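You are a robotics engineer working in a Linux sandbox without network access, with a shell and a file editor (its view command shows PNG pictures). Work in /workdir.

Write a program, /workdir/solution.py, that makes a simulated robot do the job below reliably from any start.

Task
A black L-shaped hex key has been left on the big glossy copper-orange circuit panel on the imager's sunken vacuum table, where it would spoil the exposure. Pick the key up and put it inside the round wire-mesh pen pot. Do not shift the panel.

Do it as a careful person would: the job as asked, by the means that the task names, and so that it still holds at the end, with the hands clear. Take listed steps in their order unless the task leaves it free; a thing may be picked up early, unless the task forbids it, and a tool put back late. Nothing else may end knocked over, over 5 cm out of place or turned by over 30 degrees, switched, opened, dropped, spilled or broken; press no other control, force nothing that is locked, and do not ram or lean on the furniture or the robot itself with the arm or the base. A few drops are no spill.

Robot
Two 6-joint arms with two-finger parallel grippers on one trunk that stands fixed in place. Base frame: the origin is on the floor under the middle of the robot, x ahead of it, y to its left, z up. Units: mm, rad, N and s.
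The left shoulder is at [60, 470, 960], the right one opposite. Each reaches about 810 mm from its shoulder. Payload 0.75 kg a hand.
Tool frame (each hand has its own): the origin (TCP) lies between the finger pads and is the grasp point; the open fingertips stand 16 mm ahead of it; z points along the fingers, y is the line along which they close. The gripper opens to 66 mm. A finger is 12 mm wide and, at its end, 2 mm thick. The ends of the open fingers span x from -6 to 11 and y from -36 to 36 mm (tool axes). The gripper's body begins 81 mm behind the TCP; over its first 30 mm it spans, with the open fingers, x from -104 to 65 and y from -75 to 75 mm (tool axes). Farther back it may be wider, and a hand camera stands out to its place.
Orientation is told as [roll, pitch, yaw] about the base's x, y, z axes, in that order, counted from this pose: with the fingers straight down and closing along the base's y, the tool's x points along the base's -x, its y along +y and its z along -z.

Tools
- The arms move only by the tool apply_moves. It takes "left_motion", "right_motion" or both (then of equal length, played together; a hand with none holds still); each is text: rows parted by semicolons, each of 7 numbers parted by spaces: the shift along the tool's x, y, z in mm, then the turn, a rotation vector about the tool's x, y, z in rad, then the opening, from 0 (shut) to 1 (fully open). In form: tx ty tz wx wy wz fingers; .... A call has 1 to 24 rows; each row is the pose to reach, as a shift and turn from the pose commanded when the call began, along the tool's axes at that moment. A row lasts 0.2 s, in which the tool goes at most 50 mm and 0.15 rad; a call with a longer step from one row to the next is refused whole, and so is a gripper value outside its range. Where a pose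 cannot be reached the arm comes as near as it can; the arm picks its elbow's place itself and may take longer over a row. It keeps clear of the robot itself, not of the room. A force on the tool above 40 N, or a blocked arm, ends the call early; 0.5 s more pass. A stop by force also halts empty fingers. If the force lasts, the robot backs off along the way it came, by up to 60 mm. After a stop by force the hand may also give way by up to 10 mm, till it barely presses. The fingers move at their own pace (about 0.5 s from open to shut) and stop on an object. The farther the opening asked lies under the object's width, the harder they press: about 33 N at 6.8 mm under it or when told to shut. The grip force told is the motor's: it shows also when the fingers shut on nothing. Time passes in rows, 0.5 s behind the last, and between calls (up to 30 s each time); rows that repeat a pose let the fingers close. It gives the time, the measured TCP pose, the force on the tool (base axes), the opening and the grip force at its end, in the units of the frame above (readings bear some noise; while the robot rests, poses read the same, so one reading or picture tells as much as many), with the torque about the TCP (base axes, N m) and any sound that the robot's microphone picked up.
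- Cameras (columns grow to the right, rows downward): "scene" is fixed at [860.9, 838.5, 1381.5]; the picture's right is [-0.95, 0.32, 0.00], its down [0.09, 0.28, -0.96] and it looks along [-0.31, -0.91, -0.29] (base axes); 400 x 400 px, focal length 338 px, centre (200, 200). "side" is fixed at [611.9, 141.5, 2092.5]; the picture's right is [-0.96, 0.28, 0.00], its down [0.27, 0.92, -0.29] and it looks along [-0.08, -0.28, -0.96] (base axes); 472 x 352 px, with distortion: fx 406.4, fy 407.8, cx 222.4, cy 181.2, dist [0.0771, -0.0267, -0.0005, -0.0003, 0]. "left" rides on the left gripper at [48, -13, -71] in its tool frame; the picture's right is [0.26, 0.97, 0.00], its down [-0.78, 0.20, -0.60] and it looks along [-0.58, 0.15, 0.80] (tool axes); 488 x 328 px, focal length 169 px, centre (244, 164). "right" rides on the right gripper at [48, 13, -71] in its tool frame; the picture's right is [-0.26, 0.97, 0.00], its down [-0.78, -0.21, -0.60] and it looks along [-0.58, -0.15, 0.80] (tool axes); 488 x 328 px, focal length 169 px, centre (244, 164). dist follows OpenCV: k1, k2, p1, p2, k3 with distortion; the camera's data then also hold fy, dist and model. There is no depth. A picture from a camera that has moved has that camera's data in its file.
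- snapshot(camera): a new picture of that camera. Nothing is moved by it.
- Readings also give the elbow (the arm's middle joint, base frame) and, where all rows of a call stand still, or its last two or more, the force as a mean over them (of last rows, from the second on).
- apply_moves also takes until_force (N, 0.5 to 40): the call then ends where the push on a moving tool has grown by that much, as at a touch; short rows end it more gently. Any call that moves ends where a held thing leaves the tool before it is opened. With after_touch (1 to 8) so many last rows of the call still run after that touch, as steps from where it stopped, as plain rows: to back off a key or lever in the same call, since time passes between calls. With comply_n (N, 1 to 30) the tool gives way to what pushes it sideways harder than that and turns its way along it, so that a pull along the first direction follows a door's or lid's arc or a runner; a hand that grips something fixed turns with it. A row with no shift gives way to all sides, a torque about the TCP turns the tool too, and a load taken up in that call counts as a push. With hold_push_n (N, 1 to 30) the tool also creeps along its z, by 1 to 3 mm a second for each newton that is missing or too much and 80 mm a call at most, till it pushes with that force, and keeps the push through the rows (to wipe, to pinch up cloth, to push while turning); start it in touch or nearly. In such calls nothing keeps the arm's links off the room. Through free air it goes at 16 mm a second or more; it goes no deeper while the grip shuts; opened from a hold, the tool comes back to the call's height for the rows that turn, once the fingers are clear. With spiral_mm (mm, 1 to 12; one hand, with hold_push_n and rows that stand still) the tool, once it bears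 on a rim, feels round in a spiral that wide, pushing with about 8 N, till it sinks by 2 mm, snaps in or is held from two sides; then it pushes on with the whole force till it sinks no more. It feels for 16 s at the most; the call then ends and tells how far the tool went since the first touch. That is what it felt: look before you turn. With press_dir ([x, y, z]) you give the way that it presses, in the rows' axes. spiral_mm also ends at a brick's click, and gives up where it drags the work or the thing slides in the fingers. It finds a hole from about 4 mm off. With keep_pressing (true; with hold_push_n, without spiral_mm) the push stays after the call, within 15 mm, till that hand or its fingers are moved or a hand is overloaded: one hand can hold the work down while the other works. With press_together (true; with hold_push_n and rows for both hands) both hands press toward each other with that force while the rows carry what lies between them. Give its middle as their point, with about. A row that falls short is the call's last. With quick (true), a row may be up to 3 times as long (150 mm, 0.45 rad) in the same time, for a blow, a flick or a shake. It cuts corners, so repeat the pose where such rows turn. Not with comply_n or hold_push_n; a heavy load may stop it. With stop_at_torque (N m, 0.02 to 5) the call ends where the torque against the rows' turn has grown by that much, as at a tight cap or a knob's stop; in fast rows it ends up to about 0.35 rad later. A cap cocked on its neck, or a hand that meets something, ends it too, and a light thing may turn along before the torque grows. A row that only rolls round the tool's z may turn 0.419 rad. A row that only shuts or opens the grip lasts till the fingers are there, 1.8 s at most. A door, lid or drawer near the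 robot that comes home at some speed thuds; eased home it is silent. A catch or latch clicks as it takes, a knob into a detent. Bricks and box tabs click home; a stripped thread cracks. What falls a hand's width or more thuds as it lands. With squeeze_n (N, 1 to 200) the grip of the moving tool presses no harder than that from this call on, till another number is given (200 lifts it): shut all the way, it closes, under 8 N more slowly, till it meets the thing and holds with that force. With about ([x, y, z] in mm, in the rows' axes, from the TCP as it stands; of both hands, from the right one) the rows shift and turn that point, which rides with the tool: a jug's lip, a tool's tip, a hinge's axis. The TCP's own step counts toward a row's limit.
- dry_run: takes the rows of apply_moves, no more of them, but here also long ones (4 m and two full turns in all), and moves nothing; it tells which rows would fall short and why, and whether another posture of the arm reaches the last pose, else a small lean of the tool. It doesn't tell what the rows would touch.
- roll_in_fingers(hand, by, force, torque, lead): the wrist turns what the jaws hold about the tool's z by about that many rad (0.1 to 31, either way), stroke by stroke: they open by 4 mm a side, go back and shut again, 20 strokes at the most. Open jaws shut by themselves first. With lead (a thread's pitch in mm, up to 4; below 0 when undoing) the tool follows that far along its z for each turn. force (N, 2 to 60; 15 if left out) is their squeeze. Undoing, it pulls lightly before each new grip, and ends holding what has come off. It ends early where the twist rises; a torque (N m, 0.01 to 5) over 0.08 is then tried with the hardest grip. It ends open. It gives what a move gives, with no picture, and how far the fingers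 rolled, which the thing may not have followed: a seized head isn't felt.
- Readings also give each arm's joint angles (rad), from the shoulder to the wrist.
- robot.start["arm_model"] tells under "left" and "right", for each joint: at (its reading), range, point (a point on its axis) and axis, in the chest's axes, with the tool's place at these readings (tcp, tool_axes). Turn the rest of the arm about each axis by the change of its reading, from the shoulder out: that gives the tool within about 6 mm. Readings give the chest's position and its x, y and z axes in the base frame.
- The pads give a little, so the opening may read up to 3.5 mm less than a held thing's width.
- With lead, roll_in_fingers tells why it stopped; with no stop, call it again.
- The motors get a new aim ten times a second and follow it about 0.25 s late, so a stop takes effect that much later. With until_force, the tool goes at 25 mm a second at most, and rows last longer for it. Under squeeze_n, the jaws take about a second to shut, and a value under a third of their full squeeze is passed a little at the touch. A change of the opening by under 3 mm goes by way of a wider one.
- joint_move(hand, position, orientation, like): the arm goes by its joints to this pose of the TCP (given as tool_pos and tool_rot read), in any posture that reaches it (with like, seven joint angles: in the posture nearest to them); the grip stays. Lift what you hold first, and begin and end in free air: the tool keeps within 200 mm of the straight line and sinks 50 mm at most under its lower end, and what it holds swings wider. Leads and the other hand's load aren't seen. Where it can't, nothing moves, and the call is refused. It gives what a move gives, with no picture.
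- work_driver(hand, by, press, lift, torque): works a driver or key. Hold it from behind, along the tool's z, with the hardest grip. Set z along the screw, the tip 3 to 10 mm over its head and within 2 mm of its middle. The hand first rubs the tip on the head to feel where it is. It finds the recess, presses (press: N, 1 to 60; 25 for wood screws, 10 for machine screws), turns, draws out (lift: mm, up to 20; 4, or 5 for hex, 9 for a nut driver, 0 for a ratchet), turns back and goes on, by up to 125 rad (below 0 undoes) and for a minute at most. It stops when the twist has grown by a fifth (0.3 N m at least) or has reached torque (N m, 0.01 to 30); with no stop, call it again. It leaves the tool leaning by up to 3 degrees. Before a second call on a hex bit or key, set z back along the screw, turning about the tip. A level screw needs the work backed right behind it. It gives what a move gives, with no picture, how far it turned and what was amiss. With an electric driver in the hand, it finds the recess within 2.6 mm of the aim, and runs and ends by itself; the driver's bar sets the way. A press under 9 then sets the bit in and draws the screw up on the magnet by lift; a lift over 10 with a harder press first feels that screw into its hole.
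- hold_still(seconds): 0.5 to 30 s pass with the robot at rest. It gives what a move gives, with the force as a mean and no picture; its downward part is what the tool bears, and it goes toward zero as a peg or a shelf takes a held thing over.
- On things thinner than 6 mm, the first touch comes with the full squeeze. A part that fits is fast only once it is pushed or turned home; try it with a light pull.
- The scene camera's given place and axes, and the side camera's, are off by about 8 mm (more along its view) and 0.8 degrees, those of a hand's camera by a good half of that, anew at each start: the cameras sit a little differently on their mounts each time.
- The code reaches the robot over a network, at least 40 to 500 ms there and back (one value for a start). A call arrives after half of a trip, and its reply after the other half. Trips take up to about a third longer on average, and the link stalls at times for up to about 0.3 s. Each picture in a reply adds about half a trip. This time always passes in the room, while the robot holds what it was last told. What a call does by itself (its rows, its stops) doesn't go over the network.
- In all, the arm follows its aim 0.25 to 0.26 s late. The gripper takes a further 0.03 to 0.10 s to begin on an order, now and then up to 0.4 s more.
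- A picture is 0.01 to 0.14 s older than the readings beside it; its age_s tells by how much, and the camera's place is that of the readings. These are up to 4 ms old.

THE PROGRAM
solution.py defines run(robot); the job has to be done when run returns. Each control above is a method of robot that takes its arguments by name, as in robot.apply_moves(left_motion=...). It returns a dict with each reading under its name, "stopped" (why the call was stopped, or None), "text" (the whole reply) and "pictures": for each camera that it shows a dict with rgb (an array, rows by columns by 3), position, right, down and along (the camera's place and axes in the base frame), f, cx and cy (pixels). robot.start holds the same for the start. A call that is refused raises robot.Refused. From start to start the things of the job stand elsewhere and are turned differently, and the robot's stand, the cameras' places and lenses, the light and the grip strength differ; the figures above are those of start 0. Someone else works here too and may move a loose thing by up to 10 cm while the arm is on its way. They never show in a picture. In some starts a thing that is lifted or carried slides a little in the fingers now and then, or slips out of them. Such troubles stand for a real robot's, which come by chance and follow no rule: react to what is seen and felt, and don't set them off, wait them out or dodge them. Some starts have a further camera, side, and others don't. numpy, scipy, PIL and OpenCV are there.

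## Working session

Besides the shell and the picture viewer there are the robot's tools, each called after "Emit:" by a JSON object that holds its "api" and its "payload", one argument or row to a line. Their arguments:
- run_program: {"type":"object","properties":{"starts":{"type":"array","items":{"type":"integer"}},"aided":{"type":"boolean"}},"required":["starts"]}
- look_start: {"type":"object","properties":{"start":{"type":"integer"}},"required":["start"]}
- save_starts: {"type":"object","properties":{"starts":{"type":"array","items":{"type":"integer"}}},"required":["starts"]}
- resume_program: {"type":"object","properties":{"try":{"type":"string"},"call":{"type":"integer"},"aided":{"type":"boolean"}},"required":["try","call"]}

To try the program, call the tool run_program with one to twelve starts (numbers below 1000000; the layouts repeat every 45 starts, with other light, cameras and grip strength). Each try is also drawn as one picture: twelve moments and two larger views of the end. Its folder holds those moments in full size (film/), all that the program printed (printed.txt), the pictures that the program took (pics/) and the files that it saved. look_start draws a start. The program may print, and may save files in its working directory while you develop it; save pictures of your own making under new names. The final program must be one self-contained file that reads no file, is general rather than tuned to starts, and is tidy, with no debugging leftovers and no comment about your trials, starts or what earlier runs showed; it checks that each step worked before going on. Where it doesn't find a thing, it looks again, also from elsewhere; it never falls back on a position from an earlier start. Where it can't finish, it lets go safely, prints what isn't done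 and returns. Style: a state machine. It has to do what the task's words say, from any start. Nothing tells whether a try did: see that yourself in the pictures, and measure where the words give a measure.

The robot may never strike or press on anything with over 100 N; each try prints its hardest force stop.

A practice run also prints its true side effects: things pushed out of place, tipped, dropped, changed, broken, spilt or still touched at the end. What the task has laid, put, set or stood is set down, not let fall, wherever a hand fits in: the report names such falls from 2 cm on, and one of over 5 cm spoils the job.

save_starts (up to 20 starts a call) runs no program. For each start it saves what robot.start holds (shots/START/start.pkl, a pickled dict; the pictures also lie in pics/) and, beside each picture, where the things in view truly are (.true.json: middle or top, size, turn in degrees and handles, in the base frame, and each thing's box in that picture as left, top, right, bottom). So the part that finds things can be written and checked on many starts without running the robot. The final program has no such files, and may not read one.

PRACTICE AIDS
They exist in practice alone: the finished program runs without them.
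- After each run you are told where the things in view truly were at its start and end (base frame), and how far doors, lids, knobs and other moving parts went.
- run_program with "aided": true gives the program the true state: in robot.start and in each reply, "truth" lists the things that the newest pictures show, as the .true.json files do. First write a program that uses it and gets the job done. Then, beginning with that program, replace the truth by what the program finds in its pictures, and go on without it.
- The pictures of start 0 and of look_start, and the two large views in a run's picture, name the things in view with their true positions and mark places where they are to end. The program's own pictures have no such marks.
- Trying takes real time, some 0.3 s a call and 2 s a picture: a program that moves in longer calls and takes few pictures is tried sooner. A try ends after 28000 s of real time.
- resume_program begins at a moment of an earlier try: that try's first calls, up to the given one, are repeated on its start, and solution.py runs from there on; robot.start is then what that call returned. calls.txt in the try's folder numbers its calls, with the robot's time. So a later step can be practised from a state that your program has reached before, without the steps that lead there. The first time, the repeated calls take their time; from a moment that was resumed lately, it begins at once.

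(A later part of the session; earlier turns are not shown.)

```bash
cd /workdir && cat src/p1_vision.py
```

```text
"""Moves the hex key from the circuit panel into the mesh pen pot.

The key is longer than the pot is wide, and often no single arm reaches both. So one
hand lifts the key off the panel and lays it on the counter; the hand nearer to the pot
takes it by the end of its long leg, turns it upright and stands it in the pot.

Units are mm, rad, N and s, in the robot's base frame.
"""
from copy import copy
from dataclasses import dataclass, replace

import cv2
import numpy as np
from scipy.ndimage import gaussian_filter1d
from scipy.optimize import least_squares
from scipy.spatial.transform import Rotation, Slerp

UP = np.array([0.0, 0.0, 1.0])
HANDS = ("left", "right")

# The station and its things. Heights are first guesses that sight and touch correct.
PANEL_Z, COUNTER_Z = 874.0, 900.0
KEY_LONG, KEY_SHORT, KEY_RADIUS = 92.8, 34.8, 3.2      # legs from the bend's middle
UPRIGHT_GRIP = KEY_LONG - 15                           # where the key is held for the pot
POT_RADIUS, POT_HEIGHT, POT_FLOOR = 39.0, 97.0, 3.0
WORKSPACE = (180.0, 900.0, -620.0, 620.0)              # x from, x to, y from, y to
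REACHABLE = (220.0, 830.0, -500.0, 530.0)
SURE, SEEN, FAINT = 0.6, 0.42, 0.28                    # scores of a fit, for key and pot alike

# The gripper, in tool axes. TIP lies between the fingertips' corners on the camera's side.
TIP = np.array([9.0, 0.0, 16.0])
FULL_WIDTH = 66.0
FINGER = np.array([[9, 0, 16], [-3, 0, 16], [9, 2, 16], [-3, 2, 16],
                   [16, 0, -50], [-11, 0, -50], [16, 36, -50], [-11, 36, -50]], float)
CARRIAGE = np.array([[x, y, z] for x in (-40, 16) for y in (0, 40) for z in (-40, -81)], float)
BODY = np.array([[x, y, z] for x in (-104, -50, 10, 65) for y in (-75, -25, 25, 75)
                 for z in (-81, -111)]
                + [[x, y, z] for x in (-45, 45) for y in (-45, 45) for z in (-155, -200, -240)], float)


def unit(v):
    return v / np.linalg.norm(v, axis=-1, keepdims=True)


def turn(rotvec):
    return Rotation.from_rotvec(rotvec).as_matrix()


def rotvec(matrix):
    return Rotation.from_matrix(matrix).as_rotvec()


def heading(angle):
    angle = np.asarray(angle, float)
    return np.stack([np.cos(angle), np.sin(angle), np.zeros_like(angle)], -1)


def sample(image, uv):
    """Bilinear values of an image at pixel positions; NaN outside it."""
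    flat = np.nan_to_num(uv.reshape(-1, 2), nan=-9.0).clip(-9, 9999).astype(np.float32)
    count = len(flat)
    grid = np.resize(flat, (-(-count // 1000), 1000, 2))
    values = cv2.remap(image, grid, None, cv2.INTER_LINEAR, borderValue=np.nan)
    return values.ravel()[:count].reshape(uv.shape[:-1])


def climb(score, mean, spread, rounds=9, batch=900):
    """Maximises score(parameter rows, blur) by the cross-entropy method, coarse to fine."""
    rng = np.random.default_rng(0)
    cov = spread.T @ spread
    for step in range(rounds):
        rows = rng.multivariate_normal(mean, cov, batch)
        rows[0] = mean
        values = score(rows, max(0.0, 1.0 - step / (rounds - 3)))
        elite = rows[np.argsort(-values)[:batch // 16]]
        mean, cov = elite.mean(0), 1.2 * np.cov(elite.T) + 0.05 * cov
    return mean


# ---------------------------------------------------------------------------- cameras

class View:
    """A picture with its camera. Pixels that show the hand's own fingers are NaN."""

    def __init__(self, picture):
        self.rgb = picture["rgb"].astype(np.float32)
        self.position = np.array(picture["position"], float)
        axes = np.stack([picture["right"], picture["down"], picture["along"]], 1)
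        self.axes = Rotation.from_matrix(axes).as_matrix()
        self.focal = np.array([picture["f"], picture.get("fy", picture["f"])], float)
        self.centre = np.array([picture["cx"], picture["cy"]], float) - 0.5
        self.dist = np.array(picture.get("dist", np.zeros(5)), float)
        self.shade = np.log(cv2.GaussianBlur(self.rgb.sum(2), (0, 0), 0.6) + 20)
        self.red = np.log(cv2.GaussianBlur(self.rgb[..., 0] + 0.1 * self.rgb[..., 1], (0, 0), 0.6) + 20)
        self.edges = np.hypot(cv2.Sobel(self.red, -1, 1, 0), cv2.Sobel(self.red, -1, 0, 1)) / 8
        self.green = cv2.GaussianBlur(self.rgb[..., 1], (0, 0), 1.0)
        self.grain = cv2.GaussianBlur(abs(self.shade - cv2.medianBlur(self.shade, 5)), (0, 0), 1.2)
        self.hidden = np.zeros(self.shade.shape, bool)

    def project(self, points):
        v = (np.asarray(points, float) - self.position) @ self.axes
        depth = np.where(v[..., 2] > 5, v[..., 2], np.nan)
        x, y = v[..., 0] / depth, v[..., 1] / depth
        if self.dist.any():
            k1, k2, p1, p2, k3 = self.dist
            r2 = np.where(x * x + y * y < 1.5, x * x + y * y, np.nan)
            gain = 1 + r2 * (k1 + r2 * (k2 + r2 * k3))
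            x, y = (x * gain + 2 * p1 * x * y + p2 * (r2 + 2 * x * x),
                    y * gain + p1 * (r2 + 2 * y * y) + 2 * p2 * x * y)
        return np.stack([x, y], -1) * self.focal + self.centre

    def rays(self, uv):
        xy = (np.asarray(uv, float) - self.centre) / self.focal
        if self.dist.any():
            xy = cv2.undistortPoints(xy[:, None], np.eye(3), self.dist)[:, 0]
        return unit(np.c_[xy, np.ones(len(xy))]) @ self.axes.T

    def silhouette(self, solid):
        """The pixels that the convex solid with these corners covers."""
        uv = self.project(solid)
        uv = uv[np.isfinite(uv).all(1)].clip(-9999, 9999).round().astype(np.int32)
        mask = np.zeros(self.shade.shape, np.uint8)
        if len(uv):
            cv2.fillConvexPoly(mask, cv2.convexHull(uv), 1)
        return cv2.dilate(mask, np.ones((5, 5), np.uint8)) > 0

    def hide(self, solid):
        self.hidden |= self.silhouette(solid)
        for image in (self.shade, self.red, self.edges, self.green, self.grain):
            image[self.hidden] = np.nan

    def edge_planes(self):
        """Normals of the planes through the camera and each straight edge, and edge lengths."""
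        grey = self.rgb[..., :2].mean(2).astype(np.uint8)
        found = cv2.createLineSegmentDetector(cv2.LSD_REFINE_STD).detect(grey)[0]
        ends = np.zeros((0, 2, 2)) if found is None else found.reshape(-1, 2, 2)
        length = np.linalg.norm(ends[:, 1] - ends[:, 0], axis=1)
        column, row = ends.mean(1).astype(int).T
        keep = (length > 14) & ~self.hidden[row, column]
        if not keep.any():
            return np.zeros((0, 3)), length[keep]
        return unit(np.cross(self.rays(ends[keep, 0]), self.rays(ends[keep, 1]))), length[keep]


def room_yaw(view):
    """The direction of the room's walls and furniture, within a quarter turn."""
    normals, length = view.edge_planes()
    angles = np.radians(np.arange(-45, 45, 0.25))
    miss = np.minimum(np.abs(heading(angles) @ normals.T),
                      np.abs(heading(angles + np.pi / 2) @ normals.T))
    return angles[(np.minimum(length, 80) * np.exp(-0.5 * (miss / 0.02) ** 2)).sum(1).argmax()]


def tilt_error(view, yaw, doubt):
    """The turn that lines the picture's straight edges up with the room's three axes.

    Wherever the edges leave it open, it is held back by its expected size, doubt.
    """
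    normals, length = view.edge_planes()
    room = turn(UP * yaw)
    normals = normals @ room
    noise = np.hypot(0.004, 0.35 / length)
    steps = np.linspace(-2.7, 2.7, 13) * doubt
    grid = np.stack(np.meshgrid(steps, steps, steps), -1).reshape(-1, 3)
    miss = np.abs(turn(grid) @ normals.T).min(1)
    votes = (np.minimum(length, 80) * np.exp(-0.5 * (miss / np.hypot(noise, 0.012)) ** 2)).sum(1)
    error = turn(grid[(votes - 20 * (grid ** 2).sum(1) / doubt ** 2).argmax()])
    for step in range(12):
        turned = normals @ error.T
        axis = np.abs(turned).argmin(1)
        miss = turned[np.arange(len(turned)), axis]
        slope = np.cross(turned, np.eye(3)[axis])
        scale = np.hypot(noise, 0.012 * 0.6 ** step)
        weight = 1 / (scale * (1 + (miss / scale / 1.5) ** 2)) ** 2
        matrix = (slope.T * weight) @ slope + np.eye(3) / doubt ** 2
        pull = slope.T @ (weight * miss) + rotvec(error) / doubt ** 2
        error = turn(-np.linalg.solve(matrix, pull)) @ error
    return room @ error @ room.T


def mount_from_fingertips(view):
    """The camera's true place in tool axes, from the open fingertips, or None.

    The view's camera has to be given in tool axes.
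    """
    tips = np.array([TIP + [0, side * FULL_WIDTH / 2, 0] for side in (-1, 1)])
    steps = np.arange(-26, 26.1, 0.5)
    shifts = np.stack(np.meshgrid(steps, steps), -1)
    seen = []
    for tip, side in zip(tips, (-1, 1)):
        apex = view.project(tip)
        edges = unit(view.project(tip + np.array([[-5, 0, 0], [1, 5 * side, -10]])) - apex)
        fit = 1.0
        for edge, other in (edges, edges[::-1]):
            out = np.array([-edge[1], edge[0]])
            out *= -1.2 * np.sign(out @ other)
            spots = apex + shifts + edge * np.arange(2, 11, 1.5)[:, None, None, None]
            step = sample(view.shade, spots + out) - sample(view.shade, spots - out)
            fit = fit * np.tanh(step / 0.8).mean(0).clip(0)
        if np.nanmax(fit) < 0.2:
            return None
        seen.append(apex + shifts.reshape(-1, 2)[np.nanargmax(fit)])
    result = least_squares(lambda d: (view.project(tips - d) - seen).ravel(), np.zeros(3))
    if np.abs(result.fun).max() > 1.5 or np.linalg.norm(result.x) > 20:
        return None
    return view.position + result.x


def ground_grid(box, cell, z):
    x, y = np.meshgrid(np.arange(box[0], box[1], cell), np.arange(box[2], box[3], cell),
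                       indexing="ij")
    return np.stack([x, y, np.full_like(x, z)], -1)


def box_around(point, reach):
    return (point[0] - reach, point[0] + reach, point[1] - reach, point[1] + reach)


def peaks(score, count, apart):
    """Indices of the highest separate peaks of a map."""
    score = np.nan_to_num(score, nan=-9.0).astype(np.float32)
    top = cv2.dilate(score, np.ones((2 * apart + 1,) * 2, np.uint8))
    spots = np.argwhere((score >= top) & (score > 0))
    return [tuple(spot) for spot in spots[np.argsort(-score[tuple(spots.T)])[:count]]]


# ---------------------------------------------------------------------------- the key

@dataclass
class Key:
    """A resting key: its bend, its long leg's yaw, and the side its short leg is on.

    Side 0 is a key that has landed on a flat of its long leg, with the short leg straight up.
    """
    bend: np.ndarray
    yaw: float
    side: int
    level: float = COUNTER_Z    # of the surface that it is taken to lie on
    gauged: bool = False        # whether the hand that is to take it has measured that level
    score: float = 0.0

    @property
    def long_way(self):
        return heading(self.yaw)

    @property
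    def short_way(self):
        return heading(self.yaw + np.pi / 2) * self.side + UP * (self.side == 0)

    @property
    def middle(self):
        return self.bend + self.long_way * 45 + self.short_way * [10, 10, 0]

    def points(self):
        legs = np.vstack([np.linspace(0, KEY_LONG, 6)[:, None] * self.long_way,
                          np.linspace(17, KEY_SHORT, 2)[:, None] * self.short_way])
        return self.bend[..., None, :] + legs


def outline_contrast(view, bend, long_way, short_way, blur):
    """How much darker than its surroundings each part of the key's outline is.

    Takes rows of poses. Gives, for each, a value between -1 and 1 for both sides of each
    half of the long leg, both sides of the short leg, and the three ends (NaN if unseen).
    """
    def contrast(points, way, mode):
        ray = points - view.position
        pixel = np.linalg.norm(ray, axis=-1, keepdims=True) / view.focal[0]
        ray = unit(ray)
        if mode == "end":
            facing = (way * ray).sum(-1, keepdims=True)
            out, edge = unit(way - facing * ray), KEY_RADIUS * np.abs(facing)
        else:
            out, edge = mode * unit(np.cross(way, ray)), KEY_RADIUS
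        gap = pixel * (1.3 + 2.2 * blur)
        inner = edge - gap if mode == "end" else np.maximum(edge - gap, 0)
        step = (sample(view.red, view.project(points + out * (edge + gap)))
                - sample(view.red, view.project(points + out * inner)))
        values = 0.7 * np.tanh(step / 0.08) + 0.3 * np.tanh(step / 0.4)
        seen = np.isfinite(values).sum(1)
        return np.where(seen * 2 >= values.shape[1], np.nansum(values, 1) / seen.clip(1), np.nan)

    def along(way, start, stop, count):
        return bend[:, None] + way[:, None] * np.linspace(start, stop, count)[:, None]

    legs = ((long_way, 8, 48, 7), (long_way, 52, KEY_LONG - 2, 7), (short_way, 9, KEY_SHORT - 2, 6))
    parts = [contrast(along(*leg), leg[0][:, None], side) for leg in legs for side in (-1, 1)]
    for way, length in ((long_way, KEY_LONG), (short_way, KEY_SHORT), (-long_way, KEY_RADIUS)):
        parts.append(contrast(along(way, length, length, 1), way[:, None], "end"))
    return np.stack(parts, 1)


OUTLINE_WEIGHTS = np.array([1, 1, 1, 1, 1, 1, 0.8, 0.6, 0.6]) / 8.0


def key_score(view, key):
    """One figure for a fit: a key shows all its parts and ends, and lies in plain surroundings."""
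    parts = outline_contrast(view, key.bend[None], key.long_way[None], key.short_way[None], 0.0)[0]
    parts = np.nan_to_num(parts, nan=0.2)
    weakest_leg = parts[:6].reshape(3, 2).mean(1).min()
    u, v = np.meshgrid(np.arange(-30, 126, 3.0), np.arange(-63, 66, 3.0))
    away = np.minimum(np.hypot(u - u.clip(0, KEY_LONG), v),
                      np.hypot(u, v - v.clip(*sorted([0, KEY_SHORT * key.side]))))
    band = (10 < away) & (away < 28)
    around = key.bend + u[band, None] * key.long_way + v[band, None] * heading(key.yaw + np.pi / 2)
    clutter = np.nan_to_num(np.tanh(sample(view.edges, view.project(around)) / 0.15), nan=0.1).mean()
    return float(0.25 * parts[:6].mean() + 0.25 * weakest_leg + 0.5 * parts[6:].mean() - 1.3 * clutter)


def fit_key(view, guess, shift=5.0, height_doubt=4.0):
    """Refines a lying key's pose, its height too, on its outline in the picture."""
    height_doubt = 1.7 if guess.gauged else height_doubt

    def score(rows, blur):
        keys = Key(rows[:, :3], rows[:, 3], guess.side)
        parts = outline_contrast(view, keys.bend, keys.long_way, keys.short_way, blur)
        fit = np.nan_to_num(parts, nan=0.1) @ OUTLINE_WEIGHTS
        return fit - 0.004 * ((rows[:, 2] - KEY_RADIUS - guess.level) / height_doubt) ** 2

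    ray = guess.middle - view.position
    swing = np.r_[-45 * heading(guess.yaw + np.pi / 2), 1]
    spread = np.array([[shift, 0, 0, 0], [0, shift, 0, 0],
                       np.r_[ray / ray[2], 0] * min(height_doubt, shift), swing * 0.06])
    best = climb(score, np.r_[guess.bend, guess.yaw], spread)
    key = replace(guess, bend=best[:3], yaw=best[3])
    return replace(key, score=key_score(view, key))


def best_posture(view, key, counter):
    """The key, unless it fits clearly better with its short leg up instead of flat, or the reverse."""
    level, ray = float(counter.level(key.middle)), key.bend - view.position
    bend = key.bend + ray / ray[2] * (level + KEY_RADIUS - key.bend[2])
    others = [fit_key(view, Key(bend, key.yaw, side, level)) for side in ((0,) if key.side else (-1, 1))]
    other = max(others, key=lambda fit: fit.score)
    return other if other.score > max(key.score + 0.1, SEEN) else key


def search_key(view, box, counter, count=5):
    """Fits of the most key-like dark shapes that lie within the box, best first."""
    cell = 2.0
    ground = ground_grid(box, cell, 0.0)
    ground[..., 2] = counter.level(ground) + KEY_RADIUS
    uv = view.project(ground)
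    red = np.nan_to_num(view.red, nan=0.0)
    pixel = np.linalg.norm(ground - view.position, axis=-1) / view.focal[0]
    dark = np.zeros(pixel.shape, np.float32)
    for size in (35, 21, 13, 7):
        disc = cv2.getStructuringElement(cv2.MORPH_ELLIPSE, (size, size))
        thin = np.where(view.hidden, np.nan, cv2.morphologyEx(red, cv2.MORPH_BLACKHAT, disc))
        dark = np.where((size == 35) | (13 / pixel < size), np.tanh(sample(thin, uv) / 0.15), dark)
    dark = np.nan_to_num(dark, nan=0.1).astype(np.float32)

    def mean_along(start, stop):
        kernel = np.zeros((61, 61), np.float32)
        a, b = (np.round((p[1::-1] / cell + 30) * 16).astype(int).tolist() for p in (start, stop))
        kernel = cv2.line(kernel.astype(np.uint8), a, b, 255, 1, cv2.LINE_AA, 4).astype(np.float32)
        return kernel / kernel.sum()

    best, pose = np.full(dark.shape, -9.0), np.zeros(dark.shape + (2,))
    for yaw in np.radians(np.arange(0, 360, 6)):
        u, v = heading(yaw), heading(yaw + np.pi / 2)
        bend = -45 * u

        def ridge(start, stop, across):
            flanks = sum(mean_along(start + s * across, stop + s * across) for s in (-12, 12))
            return cv2.filter2D(dark, -1, mean_along(start, stop) - 0.5 * flanks)

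        long_leg = np.minimum(ridge(bend, 0 * u, v), ridge(0 * u, 45 * u, v))
        beyond = cv2.filter2D(dark, -1, mean_along(54 * u, 59 * u) + mean_along(-59 * u, -55 * u))
        for side in (-1, 1):
            short_leg = ridge(bend + side * 10 * v, bend + side * 32 * v, u)
            value = long_leg + 0.5 * short_leg + np.minimum(long_leg, short_leg) - 0.3 * beyond
            better = value > best
            best[better], pose[better] = value[better], (yaw, side)
    keys = []
    for spot in peaks(best * (counter.from_brink(ground) > -8), count, 8):
        (yaw, side), middle = pose[spot], ground[spot]
        key = fit_key(view, Key(middle - 45 * heading(yaw), yaw, int(side), middle[2] - KEY_RADIUS))
        key = best_posture(view, key, counter)
        doubt = 0.15 * counter.at_bed_frame(key.points()) + 0.08 * (key.side == 0)
        keys.append(replace(key, score=key.score - doubt))
    return sorted(keys, key=lambda key: -key.score)


def swung(load, angle):
    """The points of a key held upright (tool axes), swung towards the line of the fingers."""
    grip = load[0] + unit(load[5] - load[0]) * UPRIGHT_GRIP
    return grip + (load - grip) @ turn(np.multiply.outer(angle, [0, -1, 0]))


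def swing_in_fingers(view, load):
    """How far (rad) the held key has swung. The view's camera has to be given in tool axes.

    As it was gripped, the fingers hide its short leg; once it has swung, that shows past them.
    """
    def green(points):
        return sample(view.green, view.project(points))

    angles = np.arange(0.15, 1.6, 0.015)
    bends, ends = (np.stack([swung(load, angles)[:, i] + [0, y, 0] for y in (-3, 0, 3)]) for i in (0, 7))
    leg, out = np.linspace(bends, ends, 11)[:10], unit(np.cross([0, 1, 0], bends - view.position))
    around = np.fmin.reduce([green(leg[-3:] + 7 * out).mean(0), green(leg[-3:] - 8 * out).mean(0),
                             green(ends + 5 * unit(ends - bends) + 1.5 * out)])
    within = green(leg + out)
    contrast = (around.clip(0, 140) + 20) / (np.fmax.reduce(within) + 20)
    contrast = np.nan_to_num(contrast * np.isfinite(within[-2:]).all(0)).max(0)
    return angles[contrast.argmax()] if contrast.max() > 1.3 else 0.0


# ---------------------------------------------------------------------------- the pot

@dataclass
class Pot:
    base: np.ndarray
    score: float = 0.0

    @property
    def middle(self):
        return self.base + UP * POT_HEIGHT / 2

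    @property
    def mouth(self):
        return self.base + UP * POT_HEIGHT

    def rings(self):
        ring = POT_RADIUS * heading(np.arange(16) * np.pi / 8)
        return np.vstack([self.base + ring, self.mouth + ring])

    def gap(self, points):
        """The least distance from the pot to each set of points."""
        x, y, z = np.moveaxis(points - self.mouth, -1, 0)
        return np.sqrt(((np.sqrt(x * x + y * y) - POT_RADIUS).clip(0) ** 2 + z.clip(0) ** 2).min(-1))


def seen_mean(values, share=0.6):
    """Row means over what is in view, diluted where less than this share is."""
    return np.nansum(values, -1) / np.isfinite(values).sum(-1).clip(share * values.shape[-1])


def pot_contrast(view, bases, blur, count, share=0.6):
    """For rows of places: how clearly the rim shows as a ring and the floor as a dark disc."""
    ways = heading(np.arange(count) * 2 * np.pi / count)
    results = []
    for height, radius in ((POT_HEIGHT, POT_RADIUS), (2.0, POT_RADIUS - 0.5)):
        ring = bases[:, None] + UP * height + ways * radius
        uv = view.project(ring)
        tangent = unit(view.project(ring + np.cross(UP, ways)) - uv)
        out = np.stack([-tangent[..., 1], tangent[..., 0]], -1)
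        out *= np.sign((out * (view.project(ring + ways) - uv)).sum(-1, keepdims=True))
        wire = 1.8 * view.focal[0] / np.linalg.norm(ring - view.position, axis=-1, keepdims=True)
        out *= wire + 1.3 + 2.0 * blur
        inner, middle, outer = (sample(view.shade, uv + s * out) for s in (-1, 0, 1))
        step = (inner + outer) / 2 - middle if height > 50 else outer - (inner + middle) / 2
        results.append(seen_mean(np.tanh(step / 0.3), share))
    return np.stack(results, 1)


def pot_score(view, bases, blur=0.0, count=48):
    """For rows of places: a pot shows a rim, a grainy wall and a dusky floor on a paler counter."""
    ways = heading(np.arange(count) * 2 * np.pi / count)
    wall = np.vstack([UP * height + ways * POT_RADIUS for height in (25, 50, 75)])
    grain = sample(view.grain, view.project(bases[:, None] + wall))
    disc = sample(view.green, view.project(bases[:, None] + np.vstack([ways * 14, ways * 28])))
    ray = view.position - bases
    apron = heading(np.arctan2(ray[:, 1], ray[:, 0])[:, None] + np.linspace(-1.6, 1.6, count // 2))
    paler = sample(view.green, view.project(bases[:, None] + 56 * apron)) - seen_mean(disc, 0.01)[:, None]
    return (pot_contrast(view, bases, blur, count) @ [0.4, 0.24]
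            + 0.62 * seen_mean(np.tanh(grain / 0.04))
            + 0.36 * seen_mean(np.tanh((paler - 30) / 30))
            + 0.20 * seen_mean(np.tanh((disc - 45) / 20)) - 0.64)


def fit_pot(view, guess, shift=6.0, height_doubt=5.0):
    def score(rows, blur):
        fit = pot_contrast(view, rows, blur, 60) @ [0.6, 0.4]
        return fit - 0.004 * ((rows[:, 2] - guess.base[2]) / height_doubt) ** 2

    ray = guess.middle - view.position
    spread = np.array([[shift, 0, 0], [0, shift, 0], ray / ray[2] * height_doubt])
    base = climb(score, guess.base, spread, batch=500)
    return Pot(base, float(pot_score(view, base[None])[0]))


def search_pot(view, box, count=3):
    """Fits of the most pot-like shapes that stand on the counter, best first."""
    ground = ground_grid(box, 5.0, COUNTER_Z)
    score = np.array([pot_score(view, row, 0.6, 24) for row in ground])
    return sorted((fit_pot(view, Pot(ground[i])) for i in peaks(score, count, 6)),
                  key=lambda pot: -pot.score)


def key_in_pot(view, pot):
    """The area (square mm) of the pot's floor that something as black as the key covers."""
    floor = ground_grid(box_around(pot.base, POT_RADIUS), 1.0, pot.base[2] + POT_FLOOR)
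    floor = floor[np.linalg.norm(floor - pot.base, axis=-1) < POT_RADIUS - 3]
    red = sample(view.red, view.project(floor))
    red = red[np.isfinite(red)]
    return int((red < np.median(red) - 0.35).sum()) if len(red) else 0
```

```bash
cd /workdir && cat src/p2_arm.py src/dev.py
```

```text
# ---------------------------------------------------------------------------- the arms

FINGERS_DOWN = np.diag([-1.0, 1.0, -1.0])
EMPTY_WIDTH = 1.5


def leaning(azimuth, lean):
    """Tool axes with the fingers leaning towards an azimuth and the camera underneath."""
    return turn(UP * azimuth) @ turn([0, -lean, 0]) @ FINGERS_DOWN


class Blocked(Exception):
    """A move could not be made as planned."""


class Slipped(Exception):
    """The key has left the fingers."""


class Arm:
    """One arm. Poses are those of the fingertips (TIP), with the tool's true axes."""

    def __init__(self, robot, name):
        self.robot, self.name = robot, name
        self.sign = 1 if name == "left" else -1
        start = self.reading = robot.start
        model = start["arm_model"][name]
        points = np.array(model["point"])
        self.shoulder = start["chest position"] + points[1] @ np.array(start["chest axes"])
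        self.links = np.linalg.norm(np.diff([*points[[1, 3, 5]], model["tcp"]], axis=0), axis=1)
        self.tilt = np.eye(3)           # true axes = tilt @ axes as read
        self.aim_tcp, self.aim_axes = self.read_pose()
        self.opening = 1.0
        self.holding = False
        camera = View(start["pictures"][name])
        self.drawn_mount = self.mount = (camera.position - self.aim_tcp) @ self.aim_axes
        self.camera_axes = self.aim_axes.T @ camera.axes
        self.brightest = start["pictures"][name]["rgb"]     # of all pictures with open fingers
        self.last_look = None

    def read_pose(self):
        axes = Rotation.from_euler("xyz", self.reading[self.name + "_tool_rot"]).as_matrix()
        return np.array(self.reading[self.name + "_tool_pos"], float), axes @ FINGERS_DOWN

    @property
    def tip(self):
        tcp, axes = self.read_pose()
        return tcp + axes @ TIP

    @property
    def axes(self):
        return self.tilt @ self.read_pose()[1]

    @property
    def aim(self):
        return self.aim_tcp + self.aim_axes @ TIP

    @property
    def width(self):
        return self.reading[self.name + "_width"]

    @property
    def support(self):
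        return self.reading[self.name + "_contact_force"][2]

    def joints(self, tcp, axes):
        """Base yaw, upper arm and forearm pitch and the three wrist angles; NaN out of reach."""
        upper, fore, hand = self.links
        x, y, z = axes.T
        wrist = tcp - hand * z - self.shoulder
        span = np.linalg.norm(wrist, axis=-1)
        span = np.where((200 < span) & (span < upper + fore - 1), span, np.nan)
        yaw = np.arctan2(wrist[..., 1], wrist[..., 0])
        pitch = np.arccos(wrist[..., 2] / span)
        lift = pitch - np.arccos((span ** 2 + upper ** 2 - fore ** 2) / (2 * span * upper))
        dip = pitch + np.arccos((span ** 2 + fore ** 2 - upper ** 2) / (2 * span * fore))
        sin, cos = np.sin(dip)[..., None], np.cos(dip)[..., None]
        ahead, below = heading(yaw) * sin + UP * cos, heading(yaw) * cos - UP * sin
        return np.stack([yaw, lift, dip, np.arctan2(heading(yaw + np.pi / 2) @ z, below @ z),
                         np.arccos((ahead @ z).clip(-1, 1)), np.arctan2(ahead @ y, -ahead @ x)], -1)

    def ease(self, tip, axes):
        """How far (rad) poses keep the arm from its limits; below zero they are out of reach."""
        read = self.tilt.T @ axes
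        q = np.moveaxis(self.joints(tip - read @ TIP, read), -1, 0)
        spare = np.min([q[2] - q[1] - 0.4, 1.38 - q[1], 2.2 - abs(q[3]), q[4] - 0.2, 2.15 - q[4],
                        2.95 - abs(q[5])], axis=0)
        return np.nan_to_num(spare, nan=-1.0)

    def path(self, tip, axes, speed):
        """Tool poses on a straight line, turning the way that the wrist's joints allow."""
        axes = self.tilt.T @ axes
        tcp = tip - axes @ TIP
        q0, q1 = self.joints(self.aim_tcp, self.aim_axes), self.joints(tcp, axes)
        if np.isnan(q1).any():
            raise Blocked("the pose is out of the %s arm's reach" % self.name)
        share = np.linspace(0, 1, 41)[:, None]
        if np.isnan(q0).any() or np.abs(q1 - q0).max() < 0.3:
            turns = self.aim_axes @ turn(share * rotvec(self.aim_axes.T @ axes))
        else:
            q = q0 + share * (q1 - q0)
            turns = (Rotation.from_euler("ZY", q[:, [0, 2]])
                     * Rotation.from_euler("ZYZ", q[:, 3:])).as_matrix()
        swing = np.linalg.norm(rotvec(turns[:-1].transpose(0, 2, 1) @ turns[1:]), axis=1).max() * 40
        count = int(np.ceil(max(np.linalg.norm(tcp - self.aim_tcp) / speed,
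                                swing / min(0.1, speed / 150), 1)))
        steps = np.ones(count) if count < 3 else np.r_[0.5, np.ones(count - 1), 0.5]
        shares = np.cumsum(steps) / steps.sum()
        blend = Slerp(share[:, 0], Rotation.from_matrix(turns))
        return [(self.aim + s * (tip - self.aim) - m @ TIP, m)
                for s, m in zip(shares, blend(shares.clip(0, 1)).as_matrix())]

    def play(self, poses):
        for first in range(0, len(poses), 24):
            batch = poses[first:first + 24]
            rows = [np.r_[(tcp - self.aim_tcp) @ self.aim_axes, rotvec(self.aim_axes.T @ axes),
                          self.opening] for tcp, axes in batch]
            motion = "; ".join(" ".join("%.5f" % v for v in row) for row in rows)
            self.reading = self.robot.apply_moves(**{self.name + "_motion": motion})
            self.aim_tcp, self.aim_axes = batch[-1]
            stopped = self.reading["stopped"] or ""
            if stopped:
                self.aim_tcp, self.aim_axes = self.read_pose()
            if "left the tool" in stopped or self.holding and self.width < EMPTY_WIDTH:
                raise Slipped
            if stopped:
                raise Blocked(stopped)

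    def move(self, tip, axes=None, speed=30.0):
        """Moves the aim, by speed mm a row. The soft arm comes to rest near it."""
        axes = self.tilt @ self.aim_axes if axes is None else axes
        self.play(self.path(np.array(tip, float), axes, speed))

    def set_opening(self, width):
        self.opening = min(width / FULL_WIDTH, 1.0)
        self.play([(self.aim_tcp, self.aim_axes)] * 3)

    def look(self, yaw):
        """A new view of the hand's camera, placed by its true mount and the room's edges."""
        picture = self.robot.snapshot(camera=self.name)["pictures"][self.name]
        if self.width > FULL_WIDTH - 0.5:
            self.calibrate_mount(picture)
        view = View(picture)
        view.position, view.axes = self.mount, self.camera_axes
        for side in (-1, 1):
            for solid in (FINGER, CARRIAGE):
                view.hide((solid + [0, max(self.width, 0) / 2, 0]) * [1, side, 1])
        tcp, read = self.read_pose()
        doubt = 0.05
        if self.last_look is not None:
            moved = (np.linalg.norm(tcp - self.last_look[0]) / 400
                     + np.linalg.norm(rotvec(self.last_look[1].T @ read)))
            doubt = min(doubt, 0.02 + 0.06 * moved)
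        self.last_look = tcp, read
        view.axes = self.tilt @ read @ self.camera_axes
        change = tilt_error(view, yaw, doubt)
        self.tilt, view.axes = change @ self.tilt, change @ view.axes
        view.position = self.tip + self.axes @ (self.mount - TIP)
        return view

    def calibrate_mount(self, picture):
        self.brightest = np.maximum(self.brightest, picture["rgb"])
        view = View(dict(picture, rgb=self.brightest))
        view.position, view.axes = self.drawn_mount, self.camera_axes
        mount = mount_from_fingertips(view)
        if mount is not None:
            self.mount = mount


import pickle as _pk, time as _tm, traceback as _tb
_LOG = []
def _note(*a): _LOG.append(('note', a, {}))
def _say(*a): _note('say', ' '.join(str(np.round(x, 2)) if isinstance(x, (float, np.ndarray, np.floating)) else str(x) for x in a))
class _Spy:
    def __init__(s, robot):
        s._r = robot; s.start = robot.start; s.Refused = robot.Refused; _LOG.append(('start', {}, robot.start))
    def __getattr__(s, name):
        def call(**kw):
            r = getattr(s._r, name)(**kw); _LOG.append((name, kw, r)); return r
        return call
def _truth(name):
    for _, _, r in _LOG[::-1]:
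        for x in r.get('truth') or []:
            if x['name'] == name: return x
def _wrap(owner, name, after, before=None):
    f = owner[name] if isinstance(owner, dict) else getattr(owner, name)
    static = not isinstance(owner, dict) and isinstance(owner.__dict__[name], staticmethod)
    def g(*a, **k):
        if before: before(*a)
        t = _tm.process_time()
        try: r = f(*a, **k)
        except Exception as e:
            _say('EXC', name, repr(e)[:200]); raise
        if after: after(r, _tm.process_time() - t, *a)
        return r
    g.__name__ = name
    if isinstance(owner, dict): owner[name] = g
    else: setattr(owner, name, staticmethod(g) if static else g)
def _kd(k): return '%s %.0f %+d s%.2f' % (k.bend.round(), np.degrees(k.yaw) % 360, k.side, k.score)
def _pd(p): return '%s s%.2f' % (p.base.round(), p.score)
def _kt():
    t = _truth('large hex key')
    return t and 'TRUE %s yaw %s tilt %s' % (t['centre'], t['yaw'], t['tilt'])
def _install():
    G = globals()
    for n in 'survey find_pot find_key choose_grasp approach pinch lay_down carry_to_pot sight_pot sight_load stand_in_pot check put_back recover'.split():
        _wrap(Job, n, None, lambda *a, n=n: _say('STATE', n))
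    _wrap(Arm, 'look', lambda v, t, arm, yaw: _note('view', arm.name, v.position, v.axes, arm.tip, arm.width, arm.mount, arm.tilt, arm.axes, arm.holding))
    def sk(r, t, view, box, *a):
        _say('search_key %.1fs' % t, 'wide' if box[1] - box[0] > 400 else 'near', '|'.join(_kd(k) for k in r))
        if box[1] - box[0] < 400 and r: _note('key', r[0].bend, r[0].yaw, r[0].side, r[0].score)
    _wrap(G, 'search_key', sk)
    def sp(r, t, view, box, *a):
        _say('search_pot %.1fs' % t, 'wide' if box[1] - box[0] > 400 else 'near', '|'.join(_pd(k) for k in r))
        if box[1] - box[0] < 400 and r: _note('pot', r[0].base, r[0].score)
    _wrap(G, 'search_pot', sp)
    def rk(k, t, job, *a): _say('refit', _kd(k), _kt()); _note('key', k.bend, k.yaw, k.side, k.score)
    _wrap(Job, 'refit_key', rk)
    def fp(p, t, view, guess, *a):
        if guess.score: _say('fit_pot', _pd(p), 'rim', pot_contrast(view, p.base[None], 0., 60, 0.2)[0, 0], _kt()); _note('pot', p.base, p.score)
    _wrap(G, 'fit_pot', fp)
    _wrap(G, 'swing_in_fingers', lambda r, t, *a: _say('swing', r, _kt()))
    _wrap(G, 'key_in_pot', lambda r, t, *a: _say('key_in_pot', r, _kt()))
    _wrap(G, 'plan_relay', lambda r, t, *a: _say('relay %.1fs' % t, r and _kd(r[1])))
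    def pi(r, t, arm, load, pot, counter):
        _say('insertion %.1fs' % t, r and ('leans', [round(np.degrees(np.arccos(-m[2, 2]))) for m in r], 'room', round(stand_offset(r[1], load)[1], 1))); _note('load', load)
    _wrap(G, 'plan_insertion', pi)
    def cg(r, t, job):
        g = job.grasp; _say('grasp', g.arm.name, 'LS'[not g.on_long_leg] + '%d' % g.place, g.towards, round(np.degrees(g.lean)), g.skew, g.upright, 'comfort', g.comfort(job.key, job.pot, job.counter)); _note('corners', job.counter.corner, job.counter.bed_corner)
    _wrap(Job, 'choose_grasp', cg)
    _p = []
    _wrap(Job, 'close_in', lambda r, t, arm, p: _say('lifted', arm.tip - _p[-1]), lambda arm, p: _p.append(arm.tip))
    _wrap(Job, 'touch_down', lambda r, t, arm, tip, d: _say('touched', arm.tip - tip, 'F', arm.reading[arm.name + '_contact_force']))
_run = run
def run(robot):
    np.set_printoptions(precision=1, suppress=True, linewidth=200)
    _install()
    try: _run(_Spy(robot))
    except Exception: _say('CRASH', _tb.format_exc()); raise
    finally: _pk.dump(_LOG, open('log.pkl', 'wb'))
```

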